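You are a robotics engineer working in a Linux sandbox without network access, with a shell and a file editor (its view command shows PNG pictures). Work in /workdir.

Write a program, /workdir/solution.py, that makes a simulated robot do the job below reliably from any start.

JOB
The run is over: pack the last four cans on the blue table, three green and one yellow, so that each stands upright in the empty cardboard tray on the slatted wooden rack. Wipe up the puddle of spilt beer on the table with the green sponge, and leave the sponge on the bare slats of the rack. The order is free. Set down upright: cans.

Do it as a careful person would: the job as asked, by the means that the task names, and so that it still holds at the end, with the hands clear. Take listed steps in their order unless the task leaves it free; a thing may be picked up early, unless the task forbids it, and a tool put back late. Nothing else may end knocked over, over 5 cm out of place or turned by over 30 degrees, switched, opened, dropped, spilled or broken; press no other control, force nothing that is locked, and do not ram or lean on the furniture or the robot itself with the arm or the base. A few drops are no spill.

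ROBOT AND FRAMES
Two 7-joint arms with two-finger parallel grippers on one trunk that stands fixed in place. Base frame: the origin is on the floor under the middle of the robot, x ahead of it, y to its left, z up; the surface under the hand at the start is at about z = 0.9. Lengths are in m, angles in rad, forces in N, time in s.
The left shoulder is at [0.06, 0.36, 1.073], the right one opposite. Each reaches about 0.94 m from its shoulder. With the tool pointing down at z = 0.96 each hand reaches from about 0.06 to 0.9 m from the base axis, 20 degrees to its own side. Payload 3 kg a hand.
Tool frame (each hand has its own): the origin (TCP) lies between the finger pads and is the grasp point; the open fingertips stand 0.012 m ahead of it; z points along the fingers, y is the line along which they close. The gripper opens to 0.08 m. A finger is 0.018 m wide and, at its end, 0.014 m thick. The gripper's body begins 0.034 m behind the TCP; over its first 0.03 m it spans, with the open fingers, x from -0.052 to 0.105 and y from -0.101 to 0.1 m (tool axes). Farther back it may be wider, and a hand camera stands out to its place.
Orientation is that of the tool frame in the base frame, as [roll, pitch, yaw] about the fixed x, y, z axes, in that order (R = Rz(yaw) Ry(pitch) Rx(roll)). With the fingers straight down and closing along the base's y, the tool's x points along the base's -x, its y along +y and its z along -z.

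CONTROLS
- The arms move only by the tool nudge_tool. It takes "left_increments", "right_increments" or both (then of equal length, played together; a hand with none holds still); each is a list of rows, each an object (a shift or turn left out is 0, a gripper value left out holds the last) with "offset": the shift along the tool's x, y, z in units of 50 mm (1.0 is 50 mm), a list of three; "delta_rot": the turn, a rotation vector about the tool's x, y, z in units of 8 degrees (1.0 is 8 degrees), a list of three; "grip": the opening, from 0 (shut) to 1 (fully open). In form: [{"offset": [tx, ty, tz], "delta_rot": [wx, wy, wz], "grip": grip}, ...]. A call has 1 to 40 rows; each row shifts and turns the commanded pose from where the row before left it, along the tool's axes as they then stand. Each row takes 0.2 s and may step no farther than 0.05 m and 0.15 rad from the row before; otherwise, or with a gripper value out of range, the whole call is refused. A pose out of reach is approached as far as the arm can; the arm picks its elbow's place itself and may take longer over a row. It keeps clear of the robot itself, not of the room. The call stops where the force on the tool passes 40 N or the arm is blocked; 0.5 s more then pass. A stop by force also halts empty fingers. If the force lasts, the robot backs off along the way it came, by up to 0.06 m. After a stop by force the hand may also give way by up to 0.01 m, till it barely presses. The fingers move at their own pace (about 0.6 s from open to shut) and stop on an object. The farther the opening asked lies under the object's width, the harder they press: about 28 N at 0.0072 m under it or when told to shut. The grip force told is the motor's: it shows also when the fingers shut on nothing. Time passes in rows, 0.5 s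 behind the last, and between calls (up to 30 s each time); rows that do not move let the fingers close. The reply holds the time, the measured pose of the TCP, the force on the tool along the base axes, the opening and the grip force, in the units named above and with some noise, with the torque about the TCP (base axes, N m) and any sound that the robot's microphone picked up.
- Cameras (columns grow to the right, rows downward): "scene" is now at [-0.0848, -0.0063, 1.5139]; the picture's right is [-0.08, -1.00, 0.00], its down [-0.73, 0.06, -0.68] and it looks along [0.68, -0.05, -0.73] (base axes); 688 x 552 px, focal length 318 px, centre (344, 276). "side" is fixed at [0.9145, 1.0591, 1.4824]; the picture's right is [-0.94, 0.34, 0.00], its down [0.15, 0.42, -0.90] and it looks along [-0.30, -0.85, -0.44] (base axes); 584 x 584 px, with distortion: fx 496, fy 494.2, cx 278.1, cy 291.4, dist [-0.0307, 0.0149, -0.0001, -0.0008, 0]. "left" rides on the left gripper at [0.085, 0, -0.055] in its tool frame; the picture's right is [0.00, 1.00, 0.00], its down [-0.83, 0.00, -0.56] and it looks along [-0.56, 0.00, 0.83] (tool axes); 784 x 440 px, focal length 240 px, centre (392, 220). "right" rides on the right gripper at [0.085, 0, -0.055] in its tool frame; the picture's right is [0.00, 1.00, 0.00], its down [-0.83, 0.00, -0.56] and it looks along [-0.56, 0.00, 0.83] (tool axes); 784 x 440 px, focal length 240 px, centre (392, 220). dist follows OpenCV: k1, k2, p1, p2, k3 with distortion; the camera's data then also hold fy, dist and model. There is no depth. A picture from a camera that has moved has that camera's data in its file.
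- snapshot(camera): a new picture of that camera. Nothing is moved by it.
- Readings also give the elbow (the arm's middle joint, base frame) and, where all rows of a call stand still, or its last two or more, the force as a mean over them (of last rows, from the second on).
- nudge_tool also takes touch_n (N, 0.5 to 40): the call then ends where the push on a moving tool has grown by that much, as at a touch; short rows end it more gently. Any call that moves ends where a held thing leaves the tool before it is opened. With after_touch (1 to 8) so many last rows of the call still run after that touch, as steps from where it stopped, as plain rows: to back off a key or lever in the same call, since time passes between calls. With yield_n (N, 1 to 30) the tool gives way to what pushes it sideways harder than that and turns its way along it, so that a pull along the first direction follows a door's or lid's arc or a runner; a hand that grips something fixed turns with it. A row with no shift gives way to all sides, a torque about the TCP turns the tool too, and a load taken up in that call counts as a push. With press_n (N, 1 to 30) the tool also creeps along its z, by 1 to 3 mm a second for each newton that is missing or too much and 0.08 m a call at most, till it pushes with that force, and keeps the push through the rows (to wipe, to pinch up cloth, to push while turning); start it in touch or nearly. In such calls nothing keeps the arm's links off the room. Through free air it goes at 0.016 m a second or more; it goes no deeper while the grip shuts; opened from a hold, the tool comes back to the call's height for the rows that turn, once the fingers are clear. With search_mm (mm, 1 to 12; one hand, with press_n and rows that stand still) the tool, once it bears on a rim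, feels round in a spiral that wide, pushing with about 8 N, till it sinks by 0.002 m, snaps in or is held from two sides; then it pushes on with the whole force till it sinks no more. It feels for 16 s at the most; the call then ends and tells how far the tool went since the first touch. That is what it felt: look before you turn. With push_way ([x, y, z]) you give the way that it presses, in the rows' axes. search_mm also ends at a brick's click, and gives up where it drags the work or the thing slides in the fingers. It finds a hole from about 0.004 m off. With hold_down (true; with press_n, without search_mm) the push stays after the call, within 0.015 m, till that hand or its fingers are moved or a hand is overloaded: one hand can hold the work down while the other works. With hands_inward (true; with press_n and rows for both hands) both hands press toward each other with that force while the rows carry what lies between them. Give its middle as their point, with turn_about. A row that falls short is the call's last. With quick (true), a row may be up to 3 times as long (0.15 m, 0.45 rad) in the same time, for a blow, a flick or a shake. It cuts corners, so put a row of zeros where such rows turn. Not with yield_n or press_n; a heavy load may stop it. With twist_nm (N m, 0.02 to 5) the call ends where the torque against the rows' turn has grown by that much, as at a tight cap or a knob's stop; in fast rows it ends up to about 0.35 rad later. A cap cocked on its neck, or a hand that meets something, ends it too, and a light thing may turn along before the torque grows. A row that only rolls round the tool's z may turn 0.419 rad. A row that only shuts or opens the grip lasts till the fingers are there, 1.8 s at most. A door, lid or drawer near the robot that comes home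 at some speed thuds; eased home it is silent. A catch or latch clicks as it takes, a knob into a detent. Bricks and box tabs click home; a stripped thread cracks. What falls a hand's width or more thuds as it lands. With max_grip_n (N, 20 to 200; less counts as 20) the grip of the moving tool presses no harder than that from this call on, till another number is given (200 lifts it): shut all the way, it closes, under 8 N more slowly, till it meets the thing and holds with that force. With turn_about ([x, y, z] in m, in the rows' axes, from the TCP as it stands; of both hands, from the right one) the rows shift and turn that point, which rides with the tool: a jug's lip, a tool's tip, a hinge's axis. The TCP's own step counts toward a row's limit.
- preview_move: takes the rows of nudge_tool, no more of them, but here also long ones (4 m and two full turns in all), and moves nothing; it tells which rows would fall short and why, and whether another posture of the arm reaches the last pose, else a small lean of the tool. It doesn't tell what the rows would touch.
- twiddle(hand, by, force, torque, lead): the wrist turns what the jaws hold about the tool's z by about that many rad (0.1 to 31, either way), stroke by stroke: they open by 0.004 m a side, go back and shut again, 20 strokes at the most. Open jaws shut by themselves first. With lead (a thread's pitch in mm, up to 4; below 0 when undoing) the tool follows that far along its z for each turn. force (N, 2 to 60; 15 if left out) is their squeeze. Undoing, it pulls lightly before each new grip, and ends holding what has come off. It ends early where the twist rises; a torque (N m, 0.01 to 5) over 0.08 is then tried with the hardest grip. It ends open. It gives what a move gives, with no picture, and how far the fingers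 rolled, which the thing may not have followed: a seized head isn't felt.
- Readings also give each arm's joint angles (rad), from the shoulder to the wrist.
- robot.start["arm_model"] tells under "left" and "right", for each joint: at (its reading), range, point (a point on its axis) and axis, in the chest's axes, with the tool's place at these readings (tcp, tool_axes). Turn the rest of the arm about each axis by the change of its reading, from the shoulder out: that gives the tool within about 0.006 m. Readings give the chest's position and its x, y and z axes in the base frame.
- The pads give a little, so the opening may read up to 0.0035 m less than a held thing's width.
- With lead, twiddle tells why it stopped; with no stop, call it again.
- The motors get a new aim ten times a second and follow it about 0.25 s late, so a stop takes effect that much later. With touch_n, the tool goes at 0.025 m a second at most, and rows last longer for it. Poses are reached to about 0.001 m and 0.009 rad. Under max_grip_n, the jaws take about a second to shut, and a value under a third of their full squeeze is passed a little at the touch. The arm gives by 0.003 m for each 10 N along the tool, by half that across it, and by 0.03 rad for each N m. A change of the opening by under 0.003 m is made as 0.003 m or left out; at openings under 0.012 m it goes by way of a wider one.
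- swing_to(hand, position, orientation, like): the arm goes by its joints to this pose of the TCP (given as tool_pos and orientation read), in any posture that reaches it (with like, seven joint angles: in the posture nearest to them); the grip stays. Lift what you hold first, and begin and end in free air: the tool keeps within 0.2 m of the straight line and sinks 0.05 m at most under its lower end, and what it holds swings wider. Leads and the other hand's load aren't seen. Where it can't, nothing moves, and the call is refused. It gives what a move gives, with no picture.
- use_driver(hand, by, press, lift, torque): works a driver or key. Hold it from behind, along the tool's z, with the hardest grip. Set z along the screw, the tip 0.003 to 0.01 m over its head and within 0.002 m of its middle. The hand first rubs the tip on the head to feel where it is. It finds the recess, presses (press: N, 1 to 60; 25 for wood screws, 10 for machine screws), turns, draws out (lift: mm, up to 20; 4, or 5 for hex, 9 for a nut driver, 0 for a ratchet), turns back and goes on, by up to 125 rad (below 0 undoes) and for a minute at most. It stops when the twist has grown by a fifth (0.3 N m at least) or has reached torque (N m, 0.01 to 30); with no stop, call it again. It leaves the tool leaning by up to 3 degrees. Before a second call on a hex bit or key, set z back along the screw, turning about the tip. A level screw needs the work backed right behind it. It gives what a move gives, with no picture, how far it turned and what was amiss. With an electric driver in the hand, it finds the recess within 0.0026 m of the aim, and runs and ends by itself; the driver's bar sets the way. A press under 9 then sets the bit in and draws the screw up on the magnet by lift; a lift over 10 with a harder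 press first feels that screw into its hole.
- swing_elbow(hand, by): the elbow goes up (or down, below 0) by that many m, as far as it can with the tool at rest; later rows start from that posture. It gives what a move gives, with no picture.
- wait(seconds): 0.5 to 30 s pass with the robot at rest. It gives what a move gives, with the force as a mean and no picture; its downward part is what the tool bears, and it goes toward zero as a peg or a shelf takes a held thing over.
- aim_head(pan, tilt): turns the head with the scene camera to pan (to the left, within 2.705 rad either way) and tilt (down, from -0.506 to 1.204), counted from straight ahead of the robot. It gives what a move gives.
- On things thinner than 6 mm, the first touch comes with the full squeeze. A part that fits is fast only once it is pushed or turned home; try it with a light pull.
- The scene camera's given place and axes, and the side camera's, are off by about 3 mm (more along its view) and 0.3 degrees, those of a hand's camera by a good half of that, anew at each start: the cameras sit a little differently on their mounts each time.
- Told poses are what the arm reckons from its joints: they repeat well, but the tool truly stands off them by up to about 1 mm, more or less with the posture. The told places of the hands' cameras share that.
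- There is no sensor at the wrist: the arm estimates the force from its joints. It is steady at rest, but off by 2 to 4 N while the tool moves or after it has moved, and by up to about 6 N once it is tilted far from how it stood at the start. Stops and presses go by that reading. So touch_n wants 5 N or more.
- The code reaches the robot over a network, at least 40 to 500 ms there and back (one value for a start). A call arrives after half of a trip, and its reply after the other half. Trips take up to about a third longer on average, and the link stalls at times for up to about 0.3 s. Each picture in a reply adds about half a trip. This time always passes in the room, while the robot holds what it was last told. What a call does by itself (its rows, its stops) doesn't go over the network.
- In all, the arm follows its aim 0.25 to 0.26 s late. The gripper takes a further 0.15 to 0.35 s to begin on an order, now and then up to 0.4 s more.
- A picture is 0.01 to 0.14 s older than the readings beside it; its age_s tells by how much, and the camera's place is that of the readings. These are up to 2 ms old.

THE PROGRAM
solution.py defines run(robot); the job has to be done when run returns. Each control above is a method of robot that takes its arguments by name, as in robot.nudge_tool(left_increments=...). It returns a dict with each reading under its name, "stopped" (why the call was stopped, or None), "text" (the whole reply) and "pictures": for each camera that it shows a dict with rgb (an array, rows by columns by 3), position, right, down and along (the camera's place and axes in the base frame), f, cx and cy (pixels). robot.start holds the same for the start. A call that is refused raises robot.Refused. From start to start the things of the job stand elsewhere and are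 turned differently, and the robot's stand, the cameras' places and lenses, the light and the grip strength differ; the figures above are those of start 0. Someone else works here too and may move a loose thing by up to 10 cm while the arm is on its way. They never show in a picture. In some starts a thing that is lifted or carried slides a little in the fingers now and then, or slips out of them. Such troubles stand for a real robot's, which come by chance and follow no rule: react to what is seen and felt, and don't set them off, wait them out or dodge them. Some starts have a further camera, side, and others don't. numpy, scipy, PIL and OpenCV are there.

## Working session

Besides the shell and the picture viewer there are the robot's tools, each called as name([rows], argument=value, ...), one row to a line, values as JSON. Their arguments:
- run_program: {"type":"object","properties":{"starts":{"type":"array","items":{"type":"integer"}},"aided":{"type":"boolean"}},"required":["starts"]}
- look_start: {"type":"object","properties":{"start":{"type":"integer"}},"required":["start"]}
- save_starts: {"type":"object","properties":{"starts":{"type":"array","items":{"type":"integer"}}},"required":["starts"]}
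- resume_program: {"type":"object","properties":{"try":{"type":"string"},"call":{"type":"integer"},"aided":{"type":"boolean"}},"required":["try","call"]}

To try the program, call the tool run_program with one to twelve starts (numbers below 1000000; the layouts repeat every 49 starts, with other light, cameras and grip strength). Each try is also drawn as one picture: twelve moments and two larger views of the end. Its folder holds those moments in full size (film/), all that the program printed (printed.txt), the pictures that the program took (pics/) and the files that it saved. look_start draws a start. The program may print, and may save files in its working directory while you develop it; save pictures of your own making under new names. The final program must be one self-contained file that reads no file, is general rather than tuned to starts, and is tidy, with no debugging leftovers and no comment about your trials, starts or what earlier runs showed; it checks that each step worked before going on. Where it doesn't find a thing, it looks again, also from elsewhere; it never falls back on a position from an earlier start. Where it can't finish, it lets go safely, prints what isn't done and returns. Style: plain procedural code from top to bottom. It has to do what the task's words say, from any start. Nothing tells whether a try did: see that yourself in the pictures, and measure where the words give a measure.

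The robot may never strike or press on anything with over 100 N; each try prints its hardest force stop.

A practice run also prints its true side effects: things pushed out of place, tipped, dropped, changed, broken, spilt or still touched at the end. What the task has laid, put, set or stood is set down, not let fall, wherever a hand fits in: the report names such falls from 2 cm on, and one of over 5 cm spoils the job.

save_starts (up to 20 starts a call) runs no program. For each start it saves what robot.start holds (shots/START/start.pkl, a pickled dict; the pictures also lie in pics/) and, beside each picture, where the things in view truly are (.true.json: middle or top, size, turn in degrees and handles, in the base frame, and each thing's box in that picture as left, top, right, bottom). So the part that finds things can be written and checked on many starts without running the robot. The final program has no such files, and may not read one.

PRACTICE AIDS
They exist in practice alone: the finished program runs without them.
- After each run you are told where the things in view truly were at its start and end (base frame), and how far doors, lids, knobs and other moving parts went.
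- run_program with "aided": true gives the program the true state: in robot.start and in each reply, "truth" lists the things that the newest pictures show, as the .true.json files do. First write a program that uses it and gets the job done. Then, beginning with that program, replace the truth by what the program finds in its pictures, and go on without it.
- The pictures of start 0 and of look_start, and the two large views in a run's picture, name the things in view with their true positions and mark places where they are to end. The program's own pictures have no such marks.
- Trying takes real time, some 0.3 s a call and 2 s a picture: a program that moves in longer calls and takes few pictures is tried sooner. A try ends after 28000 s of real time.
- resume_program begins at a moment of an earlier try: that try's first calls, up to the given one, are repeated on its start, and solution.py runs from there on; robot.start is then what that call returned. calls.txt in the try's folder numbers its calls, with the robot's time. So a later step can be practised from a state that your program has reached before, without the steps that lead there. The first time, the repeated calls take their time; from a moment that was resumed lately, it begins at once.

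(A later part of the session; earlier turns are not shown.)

```bash
cd /workdir/dev; cat ev_all.py; cat devtail.py; cat exp_letgo.py; cat exp_topple.py; cat lg.sh lg2.sh; time python ev_all.py 2>&1 | tail -30
```

```text
from data import *
from core import *
import time,sys
np.set_printoptions(suppress=True,linewidth=200)
P=[];S=[];H=[];PC=[]
for tag,cam,p,cans,sp,tr,nw in all_pics(runs=sys.argv[1] if len(sys.argv)>1 else '/workdir/runs/008_*'):
    tray=np.array([*tr['tray'],tr['tray_ang']])
    if cam=='scene':
        v=view_of(tag,cam,p)
        C=find_cans(v,tray)
        d=[min([distance(c,np.array(k[:2])) for k in cans]) for c in C]
        if len(C)!=len(cans) or max(d)>0.022: print('cans',tag,len(C),len(cans),np.round(d,3))
        s=find_sponge(v); e=None
        if sp and nw is None or (sp and nw['left_gripper_width']>0.07):
            if s is None: print('no sponge',tag)
            else:
                K=np.array(sp['corners'])[:,:2]; l=max([K[1]-K[0],K[2]-K[1]],key=np.linalg.norm)
                e=s[:2]-sp['centre'][:2]; S.append([*e,np.degrees((s[2]-np.arctan2(l[1],l[0])+np.pi/2)%np.pi-np.pi/2),s[3]+0.016-sp['centre'][2]])
        pd=find_puddle(v)
        wiped=nw is not None and sp and sp['centre'][2]>0.94
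        if pd is None and not wiped: print('no puddle',tag)
        if pd is not None:
            if wiped: print('false puddle',tag,pd[0].mean(0))
            w=(pd[0]-tr['o'])@tr['R']; P.append([*w.mean(0),*w.min(0),*w.max(0),len(w)*0.09]); site=pd[1]
            if e is not None: PC.append((pd[0].mean(0)-e-tr['o'])@tr['R'])
        elif wiped: print(tag,'gone',beer_is_gone(v,site),(sample(v,'beer',site[None],0.9)>.5).sum(),(sample(v,'table',site[None],0.9)>.5).mean().round(3))
        if nw is None:
            r=find_rack_spot(v,'left',tray)
            if r is None: print('no spot',tag)
            else: H.append((r[:2]-tr['o'])@tr['R'])
    elif nw is not None and sp and distance(np.array(nw[cam+'_tool_pos']),np.array(sp['centre']))<0.01 and nw[cam+'_gripper_width']>0.07 and nw[cam+'_tool_pos'][2]>0.96:
        s=find_sponges(view_of(tag,cam,p),0.9,np.array(sp['centre']),0.12); K=np.array(sp['corners'])[:,:2]; l=max([K[1]-K[0],K[2]-K[1]],key=np.linalg.norm)
        pass
for n,x in (('puddle',P),('puddle corr',PC),('sponge',S),('spot',H)): print(n,len(x)); print(np.round(np.percentile(x,[0,5,50,95,100],axis=0),3))


# ======== development logging (not part of the final program)
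import json as _json, time as _time
def _log(*a):
    with open('log.txt', 'a') as f: print(f"[{now.get('time', 0):.1f}]", *a, file=f)
def _fmt(x):
    if isinstance(x, np.ndarray): return f'<{len(x)} pts {np.round(x.mean(0), 3)}>' if x.ndim > 1 else str(np.round(x, 4).tolist())
    if isinstance(x, (list, tuple)): return '(' + ', '.join(_fmt(y) for y in x) + ')'
    if isinstance(x, (float, np.floating)): return f'{x:.4f}'
    return str(x)
def _traced(fn):
    def g(*a, **k):
        r = fn(*a, **k); _log(fn.__name__, '->', _fmt(r)); return r
    return g
for _n in ('find_cans', 'find_tray', 'find_sponge', 'find_puddle', 'beer_is_gone', 'find_rack_spot', 'plan_packing', 'aim_at_can', 'carry_can', 'plan_hand_over', 'pick_sponge', 'lower_till_touch', 'path_is_free', 'locate_tray', 'stand_up', 'find_fallen', 'find_can_near', 'find_clear_place', 'end_detail', 'roll_fallen', 'points_with_foot', 'plan_shift', 'shift_fallen', 'tip_up'):
    if _n in globals(): globals()[_n] = _traced(globals()[_n])
class _Proxy:
    def __init__(s, r): s.r = r; s.n = 0; s.start = r.start; s.Refused = r.Refused
    def __getattr__(s, name):
        def call(**k):
            r = getattr(s.r, name)(**k); s.n += 1
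            if name == 'snapshot':
                _log(f'#{s.n} snapshot', k['camera'])
                for q in r.get('truth', []):
                    if q['name'].endswith(' can') and q.get('tilt', 0) > 8: _log('   TRUE', q['name'], q['centre'], 'tilt', q['tilt'], 'dir', round(np.radians(q['yaw'] + 90), 2))
                with open('truth.jsonl', 'a') as f: f.write(_json.dumps({'n': s.n, 'cam': k['camera'], 'time': now['time'], 'truth': r.get('truth', []), 'now': {q: now[q] for q in now if q.endswith(('tool_pos', 'orientation', 'width'))}}) + '\n')
            elif name == 'nudge_tool':
                h = 'left' if 'left_increments' in k else 'right'
                _log(f'#{s.n}', h, len(k[h + '_increments']), {q: v for q, v in k.items() if 'incr' not in q} or '', r[h + '_tool_pos'], 'F', r[h + '_wrist_force'], 'w', r[h + '_gripper_width'], r[h + '_grip_force'], 'E', r[h + '_elbow'], 'STOP ' + r['stopped'] if r['stopped'] else '', r.get('sound') or '')
            else: _log(f'#{s.n}', name, r['text'][:200] if name == 'preview_move' else (r['left_elbow'], r['right_elbow'], r['stopped']) if name == 'swing_elbow' else '')
            return r
        return call
_run = run
def run(robot):
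    _run(_Proxy(robot))

class _Clumsy(_Proxy):
    """opens the hand at chosen moments of a can's carry"""
    def __init__(s, r):
        super().__init__(r)
        s.rng = np.random.default_rng(int(np.asarray(r.start['pictures']['scene']['rgb'], float).sum()) % 100000)
        s.left = 2; s.count = s.rng.integers(3, 60)
    def nudge_tool(s, **k):
        call = _Proxy.__getattr__(s, 'nudge_tool')
        h = 'left' if 'left_increments' in k else 'right'; rows = k[h + '_increments']
        if s.left and now.get(h + '_grip_force', 0) > 8 and now[h + '_gripper_width'] > 0.05 and len(k) == 1 and 'grip' not in rows[0]:
            if s.count < len(rows):
                i = int(s.count); s.left -= 1; s.count = s.rng.integers(3, 40)
                rows = [dict(q) for q in rows[:i + 3]]; rows[max(i - 1, 0)]['grip'] = 1.0
                r = dict(call(**{h + '_increments': rows})); r['stopped'] = 'let go'; _log('LET GO at', r[h + '_tool_pos']); return r
            s.count -= len(rows)
        return call(**k)
def run(robot):
    _run(_Clumsy(robot))

def _topple(robot):
    now.update(robot.start)
    for hand in SIDE: park(robot, hand)
    T = robot.snapshot(camera='scene')['truth']
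    open('truth.jsonl', 'a').close()
    cans = [np.append(t['centre'][:2], 1.057) for t in T if t['name'].endswith(' can')]
    tray = [t for t in T if t['name'] == 'empty tray'][0]; tray = np.array([*tray.get('top', tray.get('centre'))[:2], np.radians(tray['yaw'] + 90)])
    rng = np.random.default_rng(int(np.asarray(robot.start['pictures']['scene']['rgb'], float).sum()) % 100000)
    can = sorted(cans, key=lambda c: -place_in(tray, c)[1])[rng.integers(2)]
    others = [c for c in cans if c is not can]
    while True:
        goal = point_in(tray, rng.uniform(-0.36, -0.24), rng.uniform(0.05, 0.5))
        if min(distance(goal, c) for c in others) > 0.2: break
    hand = min(SIDE, key=lambda h: distance(SHOULDER[h], can) + distance(SHOULDER[h], goal))
    g, = plan_grasp(hand, can, 0.0, others)[1]
    move(robot, hand, [g + 0.1 * UP, g + 0.04 * UP]); move(robot, hand, [g], step=0.015); set_grip(robot, hand, 0)
    while True:
        p = with_roll_near(hand, pose(goal, 1.035, rng.uniform(0, 6.28), 0.6), -0.8)
        if in_reach(hand, p): break
    move(robot, hand, [g + 0.18 * UP, pose(p, 1.2, p[3], 0), p]); set_grip(robot, hand, OPEN); robot.wait(seconds=2); park(robot, hand)
    _log('TOPPLED at', np.round(goal, 3))
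def run(robot):
    robot = _Proxy(robot); _topple(robot); start = dict(robot.start); robot.start = {**start, **{k: v for k, v in now.items() if k != 'pictures' and k != 'head pan, tilt'}}; _run(robot)
#!/bin/bash
# condensed log: vision results and stops
grep -v "swing_elbow\|aim_head\|preview_move\|find_tray\|locate_tray\|path_is_free -> True\|find_cans\|find_rack" $1/log.txt | grep -v "^\[[0-9.]*\] #[0-9]* \(left\|right\) .*[0-9]\]  $" | sed 's/ E \[[^]]*\]//; s/stopped in row/r/; s/the force on the tool changed.*/touch/; s/; the commanded.*//; s/dark ale can/G/; s/pilsner can/Y/' | uniq | cut -c1-${2:-150}
#!/bin/bash
/workdir/dev/lg.sh $1 ${2:-170} | grep -v "snapshot\|find_can_near -> \[\|aim_at_can -> \[\|r 1[0-9] .*touch$\|lower_till_touch -> -\?0.00[0-4]" | awk '{k=$0; sub(/^\[[0-9.]*\] /,"",k); if (k ~ /TRUE/) { if (k==last) next; last=k }; print}'
008_start3/120_scene gone True 0 1.0
008_start3/128_scene gone True 0 1.0
008_start33/119_scene gone True 0 1.0
008_start33/127_scene gone True 0 1.0
008_start9/121_scene gone True 0 1.0
008_start9/129_scene gone True 0 1.0
puddle 91
[[ 0.415 -0.03   0.367 -0.079  0.453  0.023 84.69 ]
 [ 0.415 -0.024  0.37  -0.076  0.454  0.025 88.605]
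 [ 0.422 -0.018  0.378 -0.068  0.462  0.033 91.53 ]
 [ 0.427 -0.012  0.385 -0.062  0.466  0.039 93.645]
 [ 0.431 -0.006  0.387 -0.058  0.47   0.052 96.03 ]]
puddle corr 88
[[ 0.419 -0.044]
 [ 0.42  -0.024]
 [ 0.422 -0.019]
 [ 0.424 -0.014]
 [ 0.428 -0.011]]
sponge 96
[[ -0.011  -0.013 -83.635   0.   ]
 [ -0.007  -0.007  -2.302   0.   ]
 [ -0.      0.001   0.      0.   ]
 [  0.006   0.01    1.79    0.   ]
 [  0.01    0.029  87.119   0.   ]]
spot 48
[[0.752 0.224]
 [0.754 0.246]
 [0.762 0.339]
 [0.772 0.43 ]
 [0.787 0.459]]
real	0m26.342s
user	0m25.487s
sys	0m2.094s
```

```bash
cd /workdir/dev; cat core.py devtail.py exp_letgo.py > ../solution.py; python -m pyflakes core.py 2>/dev/null; awk 'length>120{print FILENAME": "FNR": "length}' core.py
```

```text
core.py: 609: 123
```

run_program(starts=[117,118,119,120,121,122], aided=true)

```text
start 117: the program ran to its end; ended at 405 s after 182 calls; force stops 0; side effects: can was dropped, not set down; picture: runs/020_start117/film.png
truly, at the start (base frame, m): dark ale can middle [0.392, -0.142, 0.978], turned -173.0 degrees; empty tray top [0.812, -0.071, 0.945], turned -89.0 degrees; dark ale can middle [0.386, -0.229, 0.978], turned 5.0 degrees; dark ale can middle [0.398, -0.3, 0.978], turned 38.0 degrees; pilsner can middle [0.389, 0.174, 0.978], turned 138.0 degrees; sponge middle [0.535, 0.275, 0.916]; slatted rack top [0.88, 0.145, 0.942], turned -90.0 degrees; scale power key middle [0.576, -0.195, 0.924], slid to -0.0 (shut 0.0, open 0.002); can tab middle [0.39, -0.306, 1.054], turned to -0.0 degrees (shut 0.0, open 85.0); can tab middle [0.378, -0.221, 1.054], turned to -0.0 degrees (shut 0.0, open 85.0); can tab middle [0.402, -0.139, 1.054], turned to -0.0 degrees (shut 0.0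, open 85.0); scale zero key middle [0.63, -0.148, 0.924], slid to -0.0 (shut 0.0, open 0.002); digital scale middle [0.566, -0.13, 0.917], turned 41.0 degrees; empty tray middle [0.812, -0.071, 0.979], turned -89.0 degrees; can tab middle [0.382, 0.166, 1.054], turned to -0.0 degrees (shut 0.0, open 85.0)
truly, at the end (base frame, m): dark ale can middle [0.817, -0.217, 1.023], turned -109.0 degrees; empty tray top [0.815, -0.07, 0.945], turned -88.0 degrees; dark ale can middle [0.736, -0.119, 1.023], turned 67.0 degrees; dark ale can middle [0.741, -0.218, 1.023], turned 45.0 degrees; pilsner can middle [0.736, 0.066, 1.023], turned 90.0 degrees; sponge middle [0.769, 0.404, 0.958]; slatted rack top [0.88, 0.145, 0.942], turned -90.0 degrees; near outfeed clamp knob middle [0.302, -0.74, 1.007], turned to 0.0 degrees (shut 0.0, open 180.0); far outfeed clamp knob middle [0.498, -0.74, 1.007], turned to 0.0 degrees (shut 0.0, open 180.0); air regulator knob middle [0.439, -0.943, 1.236], turned to 0.0 degrees (shut -135.0, open 135.0)
truly, parts that move: scale power key slides from 0 (shut) to 2 (open) mm: -0 at the start, -0 to -0 on the way, -0 at the end; can tab turns from 0 (shut) to 85 (open) degrees: -0 at the start, -0 to -0 on the way, -0 at the end; can tab turns from 0 (shut) to 85 (open) degrees: -0 at the start, -0 to -0 on the way, -0 at the end; can tab turns from 0 (shut) to 85 (open) degrees: -0 at the start, -0 to -0 on the way, -0 at the end; scale zero key slides from 0 (shut) to 2 (open) mm: -0 at the start, -0 to -0 on the way, -0 at the end; can tab turns from 0 (shut) to 85 (open) degrees: -0 at the start, -0 to -0 on the way, -0 at the end; near outfeed clamp knob turns from 0 (shut) to 180 (open) degrees: 0 at the start, 0 to 0 on the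 way, 0 at the end; far outfeed clamp knob turns from 0 (shut) to 180 (open) degrees: 0 at the start, 0 to 0 on the way, 0 at the end
Done: the cans stand in the tray, the table is dry and the sponge lies on the slats.

start 118: the program ran to its end; ended at 2852 s after 1707 calls; force stops 0; side effects: can tipped; sample can tipped; sample can on the floor; spilled 461 ml or g; sample can was dropped, not set down; can was dropped, not set down; picture: runs/020_start118/film.png
truly, at the start (base frame, m): dark ale can middle [0.392, -0.209, 0.978], turned 125.0 degrees; empty tray top [0.812, -0.121, 0.945], turned -89.0 degrees; dark ale can middle [0.386, -0.279, 0.978], turned 5.0 degrees; dark ale can middle [0.398, -0.35, 0.978], turned 38.0 degrees; pilsner can middle [0.484, 0.09, 0.978], turned -78.0 degrees; sponge middle [0.46, 0.271, 0.916]; slatted rack top [0.88, 0.095, 0.942], turned -90.0 degrees; can tab middle [0.495, 0.092, 1.054], turned to -0.0 degrees (shut 0.0, open 85.0); can tab middle [0.39, -0.356, 1.054], turned to -0.0 degrees (shut 0.0, open 85.0); can tab middle [0.378, -0.271, 1.054], turned to -0.0 degrees (shut 0.0, open 85.0); can tab middle [0.4, -0.217, 1.054], turned to -0.0 degrees (shut 0.0, open 85.0); scale power key middle [0.576, -0.245, 0.924], slid to -0.0 (shut 0.0, open 0.002); digital scale middle [0.566, -0.18, 0.917], turned 41.0 degrees; scale zero key middle [0.63, -0.198, 0.924], slid to -0.0 (shut 0.0, open 0.002); empty tray middle [0.812, -0.121, 0.979], turned -89.0 degrees
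truly, at the end (base frame, m): dark ale can middle [0.733, -0.168, 1.023], turned 117.0 degrees; empty tray top [0.817, -0.121, 0.945], turned -90.0 degrees; dark ale can middle [0.735, -0.268, 1.023], turned 12.0 degrees; dark ale can middle [0.782, -0.081, 0.978], turned 90.0 degrees; pilsner can middle [0.201, 0.127, 0.106], turned -92.0 degrees; sponge middle [0.765, 0.349, 0.958]; slatted rack top [0.88, 0.095, 0.942], turned -90.0 degrees; near outfeed clamp knob middle [0.302, -0.79, 1.007], turned to 0.0 degrees (shut 0.0, open 180.0); far outfeed clamp knob middle [0.498, -0.79, 1.007], turned to 0.0 degrees (shut 0.0, open 180.0); air regulator knob middle [0.439, -0.993, 1.236], turned to 0.0 degrees (shut -135.0, open 135.0)
truly, parts that move: can tab turns from 0 (shut) to 85 (open) degrees: -0 at the start, -0 to -0 on the way, -0 at the end; can tab turns from 0 (shut) to 85 (open) degrees: -0 at the start, -0 to -0 on the way, -0 at the end; can tab turns from 0 (shut) to 85 (open) degrees: -0 at the start, -0 to -0 on the way, -0 at the end; can tab turns from 0 (shut) to 85 (open) degrees: -0 at the start, -0 to -0 on the way, -0 at the end; scale power key slides from 0 (shut) to 2 (open) mm: -0 at the start, -0 to -0 on the way, -0 at the end; scale zero key slides from 0 (shut) to 2 (open) mm: -0 at the start, -0 to -0 on the way, -0 at the end; near outfeed clamp knob turns from 0 (shut) to 180 (open) degrees: 0 at the start, 0 to 0 on the way, 0 at the end; far outfeed clamp knob turns from 0 (shut) to 180 (open) degrees: 0 at the start, 0 to 0 on the way, 0 at the end
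Not done: only 2 of the 4 cans stand in the tray.

start 119: the program ran to its end; ended at 832 s after 546 calls; force stops 0; side effects: can tipped; sample can was dropped, not set down; can was dropped, not set down; picture: runs/020_start119/film.png
truly, at the start (base frame, m): dark ale can middle [0.403, -0.088, 0.978], turned 178.0 degrees; empty tray top [0.812, -0.071, 0.945], turned -89.0 degrees; dark ale can middle [0.386, -0.229, 0.978], turned 5.0 degrees; dark ale can middle [0.398, -0.3, 0.978], turned 38.0 degrees; pilsner can middle [0.465, 0.249, 0.978], turned 89.0 degrees; sponge middle [0.437, 0.464, 0.916]; slatted rack top [0.88, 0.145, 0.942], turned -90.0 degrees; can tab middle [0.454, 0.249, 1.054], turned to -0.0 degrees (shut 0.0, open 85.0); can tab middle [0.414, -0.087, 1.054], turned to -0.0 degrees (shut 0.0, open 85.0); can tab middle [0.378, -0.221, 1.054], turned to -0.0 degrees (shut 0.0, open 85.0); can tab middle [0.39, -0.306, 1.054], turned to -0.0 degrees (shut 0.0, open 85.0); scale power key middle [0.576, -0.196, 0.924], slid to -0.0 (shut 0.0, open 0.002); digital scale middle [0.566, -0.13, 0.917], turned 41.0 degrees; scale zero key middle [0.63, -0.148, 0.924], slid to -0.0 (shut 0.0, open 0.002); empty tray middle [0.812, -0.071, 0.979], turned -89.0 degrees
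truly, at the end (base frame, m): dark ale can middle [0.73, -0.033, 1.023], turned 178.0 degrees; dark ale can middle [0.733, -0.218, 1.023], turned 13.0 degrees; dark ale can middle [0.82, -0.123, 0.978], turned 85.0 degrees; pilsner can middle [0.725, 0.067, 1.023], turned 10.0 degrees; sponge middle [0.76, 0.335, 0.958]; slatted rack top [0.88, 0.145, 0.942], turned -90.0 degrees; near outfeed clamp knob middle [0.302, -0.74, 1.007], turned to 0.0 degrees (shut 0.0, open 180.0); far outfeed clamp knob middle [0.498, -0.74, 1.007], turned to 0.0 degrees (shut 0.0, open 180.0); air regulator knob middle [0.439, -0.944, 1.236], turned to 0.0 degrees (shut -135.0, open 135.0)
truly, parts that move: can tab turns from 0 (shut) to 85 (open) degrees: -0 at the start, -0 to -0 on the way, -0 at the end; can tab turns from 0 (shut) to 85 (open) degrees: -0 at the start, -0 to -0 on the way, -0 at the end; can tab turns from 0 (shut) to 85 (open) degrees: -0 at the start, -0 to -0 on the way, -0 at the end; can tab turns from 0 (shut) to 85 (open) degrees: -0 at the start, -0 to -0 on the way, -0 at the end; scale power key slides from 0 (shut) to 2 (open) mm: -0 at the start, -0 to -0 on the way, -0 at the end; scale zero key slides from 0 (shut) to 2 (open) mm: -0 at the start, -0 to -0 on the way, -0 at the end; near outfeed clamp knob turns from 0 (shut) to 180 (open) degrees: 0 at the start, 0 to 0 on the way, 0 at the end; far outfeed clamp knob turns from 0 (shut) to 180 (open) degrees: 0 at the start, 0 to 0 on the way, 0 at the end
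Not done: only 3 of the 4 cans stand in the tray.

start 120: the program ran to its end; ended at 2969 s after 1211 calls; force stops 27, the hardest at 48 N; side effects: carrier tipped; rail spanner tipped; carrier on the floor; rail spanner on the floor; rail spanner was pushed out of place; carrier was pushed out of place; picture: runs/020_start120/film.png
truly, at the start (base frame, m): dark ale can middle [0.379, -0.037, 0.978], turned -148.0 degrees; empty tray top [0.812, -0.021, 0.945], turned -89.0 degrees; dark ale can middle [0.386, -0.179, 0.978], turned 5.0 degrees; dark ale can middle [0.398, -0.25, 0.978], turned 38.0 degrees; pilsner can middle [0.528, 0.132, 0.978], turned 143.0 degrees; sponge middle [0.397, 0.299, 0.916]; slatted rack top [0.88, 0.195, 0.942], turned -90.0 degrees; can tab middle [0.522, 0.123, 1.054], turned to -0.0 degrees (shut 0.0, open 85.0); can tab middle [0.39, -0.256, 1.054], turned to -0.0 degrees (shut 0.0, open 85.0); can tab middle [0.378, -0.171, 1.054], turned to -0.0 degrees (shut 0.0, open 85.0); can tab middle [0.387, -0.03, 1.054], turned to -0.0 degrees (shut 0.0, open 85.0); scale power key middle [0.576, -0.146, 0.924], slid to -0.0 (shut 0.0, open 0.002); scale zero key middle [0.63, -0.098, 0.924], slid to -0.0 (shut 0.0, open 0.002); digital scale middle [0.566, -0.08, 0.917], turned 41.0 degrees; empty tray middle [0.812, -0.021, 0.979], turned -89.0 degrees
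truly, at the end (base frame, m): dark ale can middle [0.903, 0.113, 1.023], turned -153.0 degrees; empty tray top [0.978, -0.049, 0.945], turned -100.0 degrees; dark ale can middle [0.94, -0.185, 1.023], turned 56.0 degrees; dark ale can middle [0.853, -0.168, 1.023], turned 32.0 degrees; pilsner can middle [0.6, 0.046, 0.978], turned -137.0 degrees; sponge middle [0.781, 0.358, 0.958]; slatted rack top [0.927, 0.196, 0.942], turned -87.0 degrees; near outfeed clamp knob middle [0.302, -0.69, 1.007], turned to 0.0 degrees (shut 0.0, open 180.0); far outfeed clamp knob middle [0.498, -0.69, 1.007], turned to 0.0 degrees (shut 0.0, open 180.0); air regulator knob middle [0.439, -0.894, 1.236], turned to 0.0 degrees (shut -135.0, open 135.0)
truly, parts that move: can tab turns from 0 (shut) to 85 (open) degrees: -0 at the start, -0 to -0 on the way, -0 at the end; can tab turns from 0 (shut) to 85 (open) degrees: -0 at the start, -0 to -0 on the way, -0 at the end; can tab turns from 0 (shut) to 85 (open) degrees: -0 at the start, -0 to -0 on the way, -0 at the end; can tab turns from 0 (shut) to 85 (open) degrees: -0 at the start, -0 to -0 on the way, -0 at the end; scale power key slides from 0 (shut) to 2 (open) mm: -0 at the start, -0 to -0 on the way, -0 at the end; scale zero key slides from 0 (shut) to 2 (open) mm: -0 at the start, -0 to -0 on the way, -0 at the end; near outfeed clamp knob turns from 0 (shut) to 180 (open) degrees: 0 at the start, 0 to 0 on the way, 0 at the end; far outfeed clamp knob turns from 0 (shut) to 180 (open) degrees: 0 at the start, 0 to 0 on the way, 0 at the end
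Not done: only 3 of the 4 cans stand in the tray.

start 121: the program ran to its end; ended at 356 s after 181 calls; force stops 0; side effects: none; picture: runs/020_start121/film.png
truly, at the start (base frame, m): dark ale can middle [0.391, -0.039, 0.978], turned 169.0 degrees; empty tray top [0.812, -0.021, 0.945], turned -89.0 degrees; dark ale can middle [0.386, -0.179, 0.978], turned 5.0 degrees; dark ale can middle [0.398, -0.25, 0.978], turned 38.0 degrees; pilsner can middle [0.39, 0.188, 0.978], turned 0.0 degrees; sponge middle [0.549, 0.45, 0.916]; slatted rack top [0.88, 0.195, 0.942], turned -90.0 degrees; can tab middle [0.39, 0.199, 1.054], turned to -0.0 degrees (shut 0.0, open 85.0); can tab middle [0.39, -0.256, 1.054], turned to -0.0 degrees (shut 0.0, open 85.0); can tab middle [0.378, -0.171, 1.054], turned to -0.0 degrees (shut 0.0, open 85.0); scale power key middle [0.576, -0.145, 0.924], slid to -0.0 (shut 0.0, open 0.002); scale zero key middle [0.63, -0.098, 0.924], slid to -0.0 (shut 0.0, open 0.002); can tab middle [0.402, -0.039, 1.054], turned to -0.0 degrees (shut 0.0, open 85.0); digital scale middle [0.566, -0.08, 0.917], turned 41.0 degrees; empty tray middle [0.812, -0.021, 0.979], turned -89.0 degrees
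truly, at the end (base frame, m): dark ale can middle [0.735, -0.055, 1.023], turned -106.0 degrees; empty tray top [0.812, -0.021, 0.945], turned -89.0 degrees; dark ale can middle [0.825, -0.157, 1.023], turned 69.0 degrees; dark ale can middle [0.731, -0.154, 1.023], turned 50.0 degrees; pilsner can middle [0.732, 0.129, 1.023], turned -17.0 degrees; sponge middle [0.762, 0.363, 0.958]; near outfeed clamp knob middle [0.302, -0.69, 1.007], turned to 0.0 degrees (shut 0.0, open 180.0); far outfeed clamp knob middle [0.498, -0.69, 1.007], turned to 0.0 degrees (shut 0.0, open 180.0); air regulator knob middle [0.439, -0.893, 1.236], turned to 0.0 degrees (shut -135.0, open 135.0)
truly, parts that move: can tab turns from 0 (shut) to 85 (open) degrees: -0 at the start, -0 to -0 on the way, -0 at the end; can tab turns from 0 (shut) to 85 (open) degrees: -0 at the start, -0 to -0 on the way, -0 at the end; can tab turns from 0 (shut) to 85 (open) degrees: -0 at the start, -0 to -0 on the way, -0 at the end; scale power key slides from 0 (shut) to 2 (open) mm: -0 at the start, -0 to -0 on the way, -0 at the end; scale zero key slides from 0 (shut) to 2 (open) mm: -0 at the start, -0 to -0 on the way, -0 at the end; can tab turns from 0 (shut) to 85 (open) degrees: -0 at the start, -0 to -0 on the way, -0 at the end; near outfeed clamp knob turns from 0 (shut) to 180 (open) degrees: 0 at the start, 0 to 0 on the way, 0 at the end; far outfeed clamp knob turns from 0 (shut) to 180 (open) degrees: 0 at the start, 0 to 0 on the way, 0 at the end
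Done: the cans stand in the tray, the table is dry and the sponge lies on the slats.

start 122: the program ran to its end; ended at 230 s after 135 calls; force stops 0; side effects: none; picture: runs/020_start122/film.png
truly, at the start (base frame, m): dark ale can middle [0.44, -0.087, 0.978], turned -165.0 degrees; empty tray top [0.862, -0.021, 0.945], turned -89.0 degrees; dark ale can middle [0.436, -0.179, 0.978], turned 5.0 degrees; dark ale can middle [0.448, -0.25, 0.978], turned 38.0 degrees; pilsner can middle [0.439, 0.261, 0.978], turned 107.0 degrees; sponge middle [0.627, 0.417, 0.916]; slatted rack top [0.93, 0.195, 0.942], turned -90.0 degrees; can tab middle [0.428, -0.171, 1.054], turned to -0.0 degrees (shut 0.0, open 85.0); can tab middle [0.45, -0.083, 1.054], turned to -0.0 degrees (shut 0.0, open 85.0); can tab middle [0.44, -0.256, 1.054], turned to -0.0 degrees (shut 0.0, open 85.0); scale power key middle [0.626, -0.146, 0.924], slid to -0.0 (shut 0.0, open 0.002); digital scale middle [0.616, -0.08, 0.917], turned 41.0 degrees; scale zero key middle [0.68, -0.098, 0.924], slid to -0.0 (shut 0.0, open 0.002)
truly, at the end (base frame, m): dark ale can middle [0.783, 0.019, 1.023], turned -70.0 degrees; empty tray top [0.862, -0.021, 0.945], turned -89.0 degrees; dark ale can middle [0.782, -0.066, 1.023], turned 157.0 degrees; dark ale can middle [0.787, -0.165, 1.023], turned 133.0 degrees; pilsner can middle [0.78, 0.121, 1.023], turned 75.0 degrees; sponge middle [0.811, 0.359, 0.958]; slatted rack top [0.93, 0.195, 0.942], turned -90.0 degrees; far outfeed clamp knob middle [0.548, -0.69, 1.007], turned to 0.0 degrees (shut 0.0, open 180.0)
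truly, parts that move: can tab turns from 0 (shut) to 85 (open) degrees: -0 at the start, -0 to -0 on the way, -0 at the end; can tab turns from 0 (shut) to 85 (open) degrees: -0 at the start, -0 to -0 on the way, -0 at the end; can tab turns from 0 (shut) to 85 (open) degrees: -0 at the start, -0 to -0 on the way, -0 at the end; scale power key slides from 0 (shut) to 2 (open) mm: -0 at the start, -0 to -0 on the way, -0 at the end; scale zero key slides from 0 (shut) to 2 (open) mm: -0 at the start, -0 to -0 on the way, -0 at the end; far outfeed clamp knob turns from 0 (shut) to 180 (open) degrees: 0 at the start, 0 to 0 on the way, 0 at the end; can tab turns from 0 (shut) to 85 (open) degrees: -0 at the start, -0 to -0 on the way, -0 at the end; can tab turns from 0 (shut) to 85 (open) degrees: -0 at the start, -0 to -0 on the way, -0 at the end
Done: the cans stand in the tray, the table is dry and the sponge lies on the slats.
```

```bash
cd /workdir; dev/lg2.sh runs/020_start120 | head -150
```

```text
[21.9] plan_packing -> ((left, [0.5297, 0.1266, 1.057], (-0.0780, 0.1430), 0.2200), (right, [0.3857, -0.0444, 1.057], (-0.0780, 0.0430), 0.4400), (right, [0.3887, -0.1884
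[40.5] #19 left 9  [0.6198, 0.1184, 1.1305] F [0.2, 0.6, 1.0] w 0.0559 0.1 STOP r 8 (left hand): the held thing left the tool
[44.7] carry_can -> False
[50.9]    TRUE Y [0.617, 0.018, 0.946] tilt 79 dir -1.45
[50.9] find_fallen -> [0.6336, 0.0087, -1.05, 0.9]
[50.9] plan_packing -> ((right, [0.3884, -0.1881, 1.057], (0.0150, -0.1430), 0.4400), (left, [0.3852, -0.0434, 1.057], (-0.0780, 0.1430), 0.2200), (right, [0.4042, -0.259
[89.7] carry_can -> True
[94.3] find_fallen -> [0.6337, 0.0091, -1.1, 0.9]
[94.3] plan_packing -> ((right, [0.4037, -0.2599, 1.057], (-0.0780, -0.1430), 0.2200), (left, [0.3865, -0.0437, 1.057], (-0.0780, 0.1430), 0.2200))
[109.6] LET GO at [0.3965, -0.2472, 1.0956]
[112.0] carry_can -> False
[117.5] find_fallen -> [0.6336, 0.0087, -1.05, 0.9]
[117.5] plan_packing -> ((left, [0.3857, -0.0444, 1.057], (-0.0780, 0.1430), 0.2200), (right, [0.4041, -0.2608, 1.057], (-0.0780, -0.1430), 0.0000))
[134.9] LET GO at [0.524, 0.0566, 1.1265]
[138.7] carry_can -> False
[144.3] find_fallen -> None
[144.3] find_fallen -> [0.629, -0.0385, -1.2, 0.9]
[144.3] plan_packing -> ((right, [0.4041, -0.2608, 1.057], (-0.0780, -0.1430), 0.0000), (left, [0.4439, -0.0, 1.057], (-0.0780, 0.1430), 0.2200))
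[176.7] carry_can -> True
[180.7] find_fallen -> [0.6399, 0.0101, -1.125, 0.9]
[180.7] plan_packing -> ((left, [0.4432, -0.0009, 1.057], (-0.0780, 0.1430), 0.2200))
[211.8] carry_can -> True
[216.7] find_fallen -> [0.6337, 0.0091, -1.1, 0.9]
[216.7] plan_packing -> ()
[216.7] find_clear_place -> (left, left, [0.4747, 0.4617, 1.6476, 0.9], [0.6627, 0.0266])
[223.5] find_fallen -> [0.6156, 0.0144, -1.3, 0.9]
[223.5] plan_shift -> None
[230.8] #116 left 12 {'touch_n': 5} [0.5963, 0.0088, 0.9968] F [-0.2, -1.7, 1.4] w 0.08 0.1 STOP r 3 (left hand): touch
[232.2] lower_till_touch -> 0.0198
[232.2] #117 left 8 {'press_n': 5} [0.616, 0.0079, 1.0071] F [0.2, -0.1, 1.3] w 0.08 0.0 STOP r 5 (left hand): the force on the tool passed its limit at 42 N (the reading
[234.0] roll_fallen -> None
[239.8]    TRUE Y [0.612, 0.016, 0.946] tilt 79 dir -1.55
[239.8] find_fallen -> [0.6105, 0.0161, -1.175, 0.9]
[239.8] plan_shift -> None
[244.1] #122 left 9 {'touch_n': 8} [0.5924, 0.0099, 0.9996] F [0.9, -0.7, 0.4] w 0.08 0.1 STOP r 9 (left hand): touch
[247.0] lower_till_touch -> 0.0226
[249.4] roll_fallen -> None
[254.5]    TRUE Y [0.615, 0.009, 0.947] tilt 78 dir 3.46
[254.5] find_fallen -> [0.6156, 0.009, -1.2, 0.9]
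[254.5] plan_shift -> None
[258.9] #128 left 8 {'touch_n': 8} [0.5972, 0.0009, 1.0023] F [0.0, -1.8, 0.9] w 0.08 0.0 STOP r 8 (left hand): touch
[261.5] lower_till_touch -> 0.0253
[263.9] roll_fallen -> None
[263.9] shift_fallen -> False
[271.3] stand_up -> None
[271.3]    TRUE Y [0.621, 0.017, 0.944] tilt 81 dir 2.02
[271.3] find_fallen -> [0.6516, 0.0093, -1.15, 0.9]
[271.3] plan_packing -> ()
[271.3] find_clear_place -> (left, left, [0.4747, 0.4617, 1.6476, 0.9], [0.6727, 0.0166])
[277.3] find_fallen -> [0.6217, 0.0198, -1.375, 0.9]
[277.3] plan_shift -> None
[284.8] #140 left 12 {'touch_n': 5} [0.6032, 0.0155, 0.9971] F [-0.3, -0.3, 0.0] w 0.08 0.0 STOP r 2 (left hand): touch
[286.1] lower_till_touch -> 0.0201
[288.6] roll_fallen -> None
[293.8]    TRUE Y [0.625, 0.026, 0.941] tilt 83 dir 1.71
[293.8] find_fallen -> [0.631, 0.0305, -1.5, 0.9]
[293.8] plan_shift -> None
[300.7] #147 left 11 {'touch_n': 5} [0.6105, 0.0287, 0.9934] F [-0.6, 0.0, 1.0] w 0.08 0.1 STOP r 4 (left hand): touch
[302.2] lower_till_touch -> 0.0164
[304.7] roll_fallen -> None
[310.3]    TRUE Y [0.629, 0.032, 0.939] tilt 85 dir 1.59
[310.3] find_fallen -> [0.6309, 0.0325, -1.55, 0.9]
[310.3] plan_shift -> None
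[317.2] #154 left 12 {'touch_n': 5} [0.6117, 0.0324, 0.9892] F [-0.9, 0.0, 1.4] w 0.08 0.1 STOP r 6 (left hand): touch
[319.2] lower_till_touch -> 0.0122
[321.6] roll_fallen -> None
[321.6] shift_fallen -> False
[329.4] stand_up -> None
[329.4]    TRUE Y [0.63, 0.041, 0.935] tilt 88 dir 1.55
[343.0] find_fallen -> [0.6194, 0.0332, -1.45, 0.9]
[343.0] plan_packing -> ()
[343.0] find_clear_place -> (left, left, [0.4845, 0.4616, 1.6409, 0.9], [0.6427, 0.0466])
[349.1] find_fallen -> [0.6289, 0.042, -1.575, 0.9]
[349.1] plan_shift -> ([0.6289, 0.042, 0.937, 1.5666, 0.0], [0.4845, 0.4616, 0.937, 4.7825, 0.0])
[373.0] #176 left 8 {'press_n': 5} [0.631, 0.0399, 0.9824] F [-2.9, -0.4, 2.0] w 0.08 0.0 STOP r 5 (left hand): the force on the tool passed its limit at 40 N (the readin
[374.8] roll_fallen -> None
[380.0]    TRUE Y [0.63, 0.043, 0.934] tilt 89 dir 1.57
[380.0] find_fallen -> [0.6309, 0.042, 1.55, 0.9]
[380.0] plan_shift -> None
[392.2] roll_fallen -> None
[397.9]    TRUE Y [0.63, 0.044, 0.933] tilt 90 dir 1.57
[397.9] find_fallen -> [0.631, 0.044, 1.55, 0.9]
[397.9] plan_shift -> None
[410.3] roll_fallen -> None
[410.3] shift_fallen -> False
[418.7] stand_up -> None
[418.7]    TRUE Y [0.629, 0.045, 0.933] tilt 90 dir 1.57
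[431.6] find_fallen -> [0.6396, 0.0387, 1.55, 0.9]
[431.6] plan_packing -> ()
[431.6] find_clear_place -> (left, left, [0.4747, 0.4617, 1.6476, 0.9], [0.6527, 0.0466])
[437.6] find_fallen -> [0.6296, 0.0436, 1.575, 0.9]
[437.6] plan_shift -> ([0.6296, 0.0436, 0.937, 1.575, 0.0], [0.4747, 0.4617, 0.937, 1.6476, 0.0])
[464.2] roll_fallen -> None
[470.4]    TRUE Y [0.631, 0.045, 0.933] tilt 90 dir 1.57
[470.4] find_fallen -> [0.6316, 0.0436, 1.575, 0.9]
[470.4] plan_shift -> ([0.6316, 0.0436, 0.937, 1.575, 0.0], [0.4747, 0.4617, 0.937, 1.6476, 0.0])
[496.2] roll_fallen -> None
[501.9]    TRUE Y [0.63, 0.045, 0.933] tilt 90 dir -1.57
[501.9] find_fallen -> [0.6316, 0.0436, -1.55, 0.9]
[501.9] plan_shift -> ([0.6316, 0.0436, 0.937, 1.5916, 0.0], [0.4747, 0.4617, 0.937, 1.6476, 0.0])
[513.5] #229 left 1  [0.6311, 0.0405, 0.9776] F [-1.0, -2.2, 5.3] w 0.0 27.3 STOP r 1 (left hand): the force on the tool passed its limit at 40 N (the readings are from a
[518.1] shift_fallen -> False
[525.6] stand_up -> None
[525.6]    TRUE Y [0.632, 0.044, 0.933] tilt 90 dir -1.57
[525.6] find_fallen -> None
[525.6] find_fallen -> None
[525.6] find_fallen -> [0.6468, 0.0926, 1.3, 0.9]
[525.6] plan_packing -> ()
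[525.6] find_clear_place -> (left, left, [0.4648, 0.4617, 1.6545, 0.9], [0.6627, 0.0466])
[534.2] find_fallen -> [0.6366, 0.0375, -1.575, 0.9]
[534.2] plan_shift -> ([0.6366, 0.0375, 0.937, 1.5666, 0.0], [0.4648, 0.4617, 0.937, 1.6545, 0.0])
[561.0] roll_fallen -> None
[566.8]    TRUE Y [0.629, 0.044, 0.933] tilt 90 dir -1.55
[566.8] find_fallen -> [0.6302, 0.043, -1.575, 0.9]
[566.8] plan_shift -> ([0.6302, 0.043, 0.937, 1.5666, 0.0], [0.4648, 0.4617, 0.937, 1.6545, 0.0])
[592.6] roll_fallen -> None
[598.3]    TRUE Y [0.633, 0.045, 0.933] tilt 90 dir -1.57
[598.3] find_fallen -> [0.6382, 0.0434, -1.575, 0.9]
[598.3] plan_shift -> ([0.6382, 0.0434, 0.937, 1.5666, 0.0], [0.4648, 0.4617, 0.937, 1.6545, 0.0])
[611.0] #266 left 1  [0.6363, 0.0403, 0.9775] F [0.2, -2.1, 4.9] w 0.0 26.0 STOP r 1 (left hand): the force on the tool passed its limit at 42 N (the readings are from af
[615.5] shift_fallen -> False
[622.6] stand_up -> None
[622.6]    TRUE Y [0.636, 0.044, 0.933] tilt 90 dir -1.57
[622.6] find_fallen -> None
[622.6] find_fallen -> None
[622.6] find_fallen -> None
[630.2] find_fallen -> None
[634.4] find_fallen -> [0.6285, 0.0364, 1.6, 0.9]
[634.4] plan_packing -> ()
[634.4] find_clear_place -> (left, left, [0.4747, 0.4616, 1.6474, 0.9], [0.6727, 0.0165])
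[638.9] find_fallen -> [0.642, 0.0433, -1.55, 0.9]
[638.9] plan_shift -> ([0.642, 0.0433, 0.937, 1.5916, 0.0], [0.4747, 0.4616, 0.937, 1.6474, 0.0])
[659.5] #290 left 11 {'touch_n': 5} [0.6218, 0.0429, 0.9782] F [-0.2, -2.2, 0.7] w 0.0796 0.1 STOP r 9 (left hand): touch
[664.6] roll_fallen -> None
[670.4]    TRUE Y [0.634, 0.044, 0.933] tilt 90 dir -1.55
[670.4] find_fallen -> [0.642, 0.0433, -1.575, 0.9]
[670.4] plan_shift -> ([0.642, 0.0433, 0.937, 1.5666, 0.0], [0.4747, 0.4616, 0.937, 1.6474, 0.0])
[691.1] #301 left 11 {'touch_n': 5} [0.622, 0.043, 0.979] F [-0.7, -1.7, 1.7] w 0.0796 0.0 STOP r 9 (left hand): touch
[696.2] roll_fallen -> None
[701.9]    TRUE Y [0.634, 0.044, 0.933] tilt 90 dir -1.57
[701.9] find_fallen -> [0.64, 0.0431, -1.5, 0.9]
[701.9] plan_shift -> ([0.64, 0.0431, 0.937, 1.6416, 0.0], [0.4747, 0.4616, 0.937, 1.6474, 0.0])
[714.0] #309 left 1  [0.64, 0.0392, 0.9774] F [-0.2, -1.5, 9.0] w 0.0 28.0 STOP r 1 (left hand): the force on the tool passed its limit at 40 N (the readings are from aft
[718.7] shift_fallen -> False
[725.8] stand_up -> None
[725.8]    TRUE Y [0.638, 0.042, 0.933] tilt 90 dir -1.55
[725.8] find_fallen -> None
[725.8] find_fallen -> None
[725.8] find_fallen -> None
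[733.4] find_fallen -> None
```

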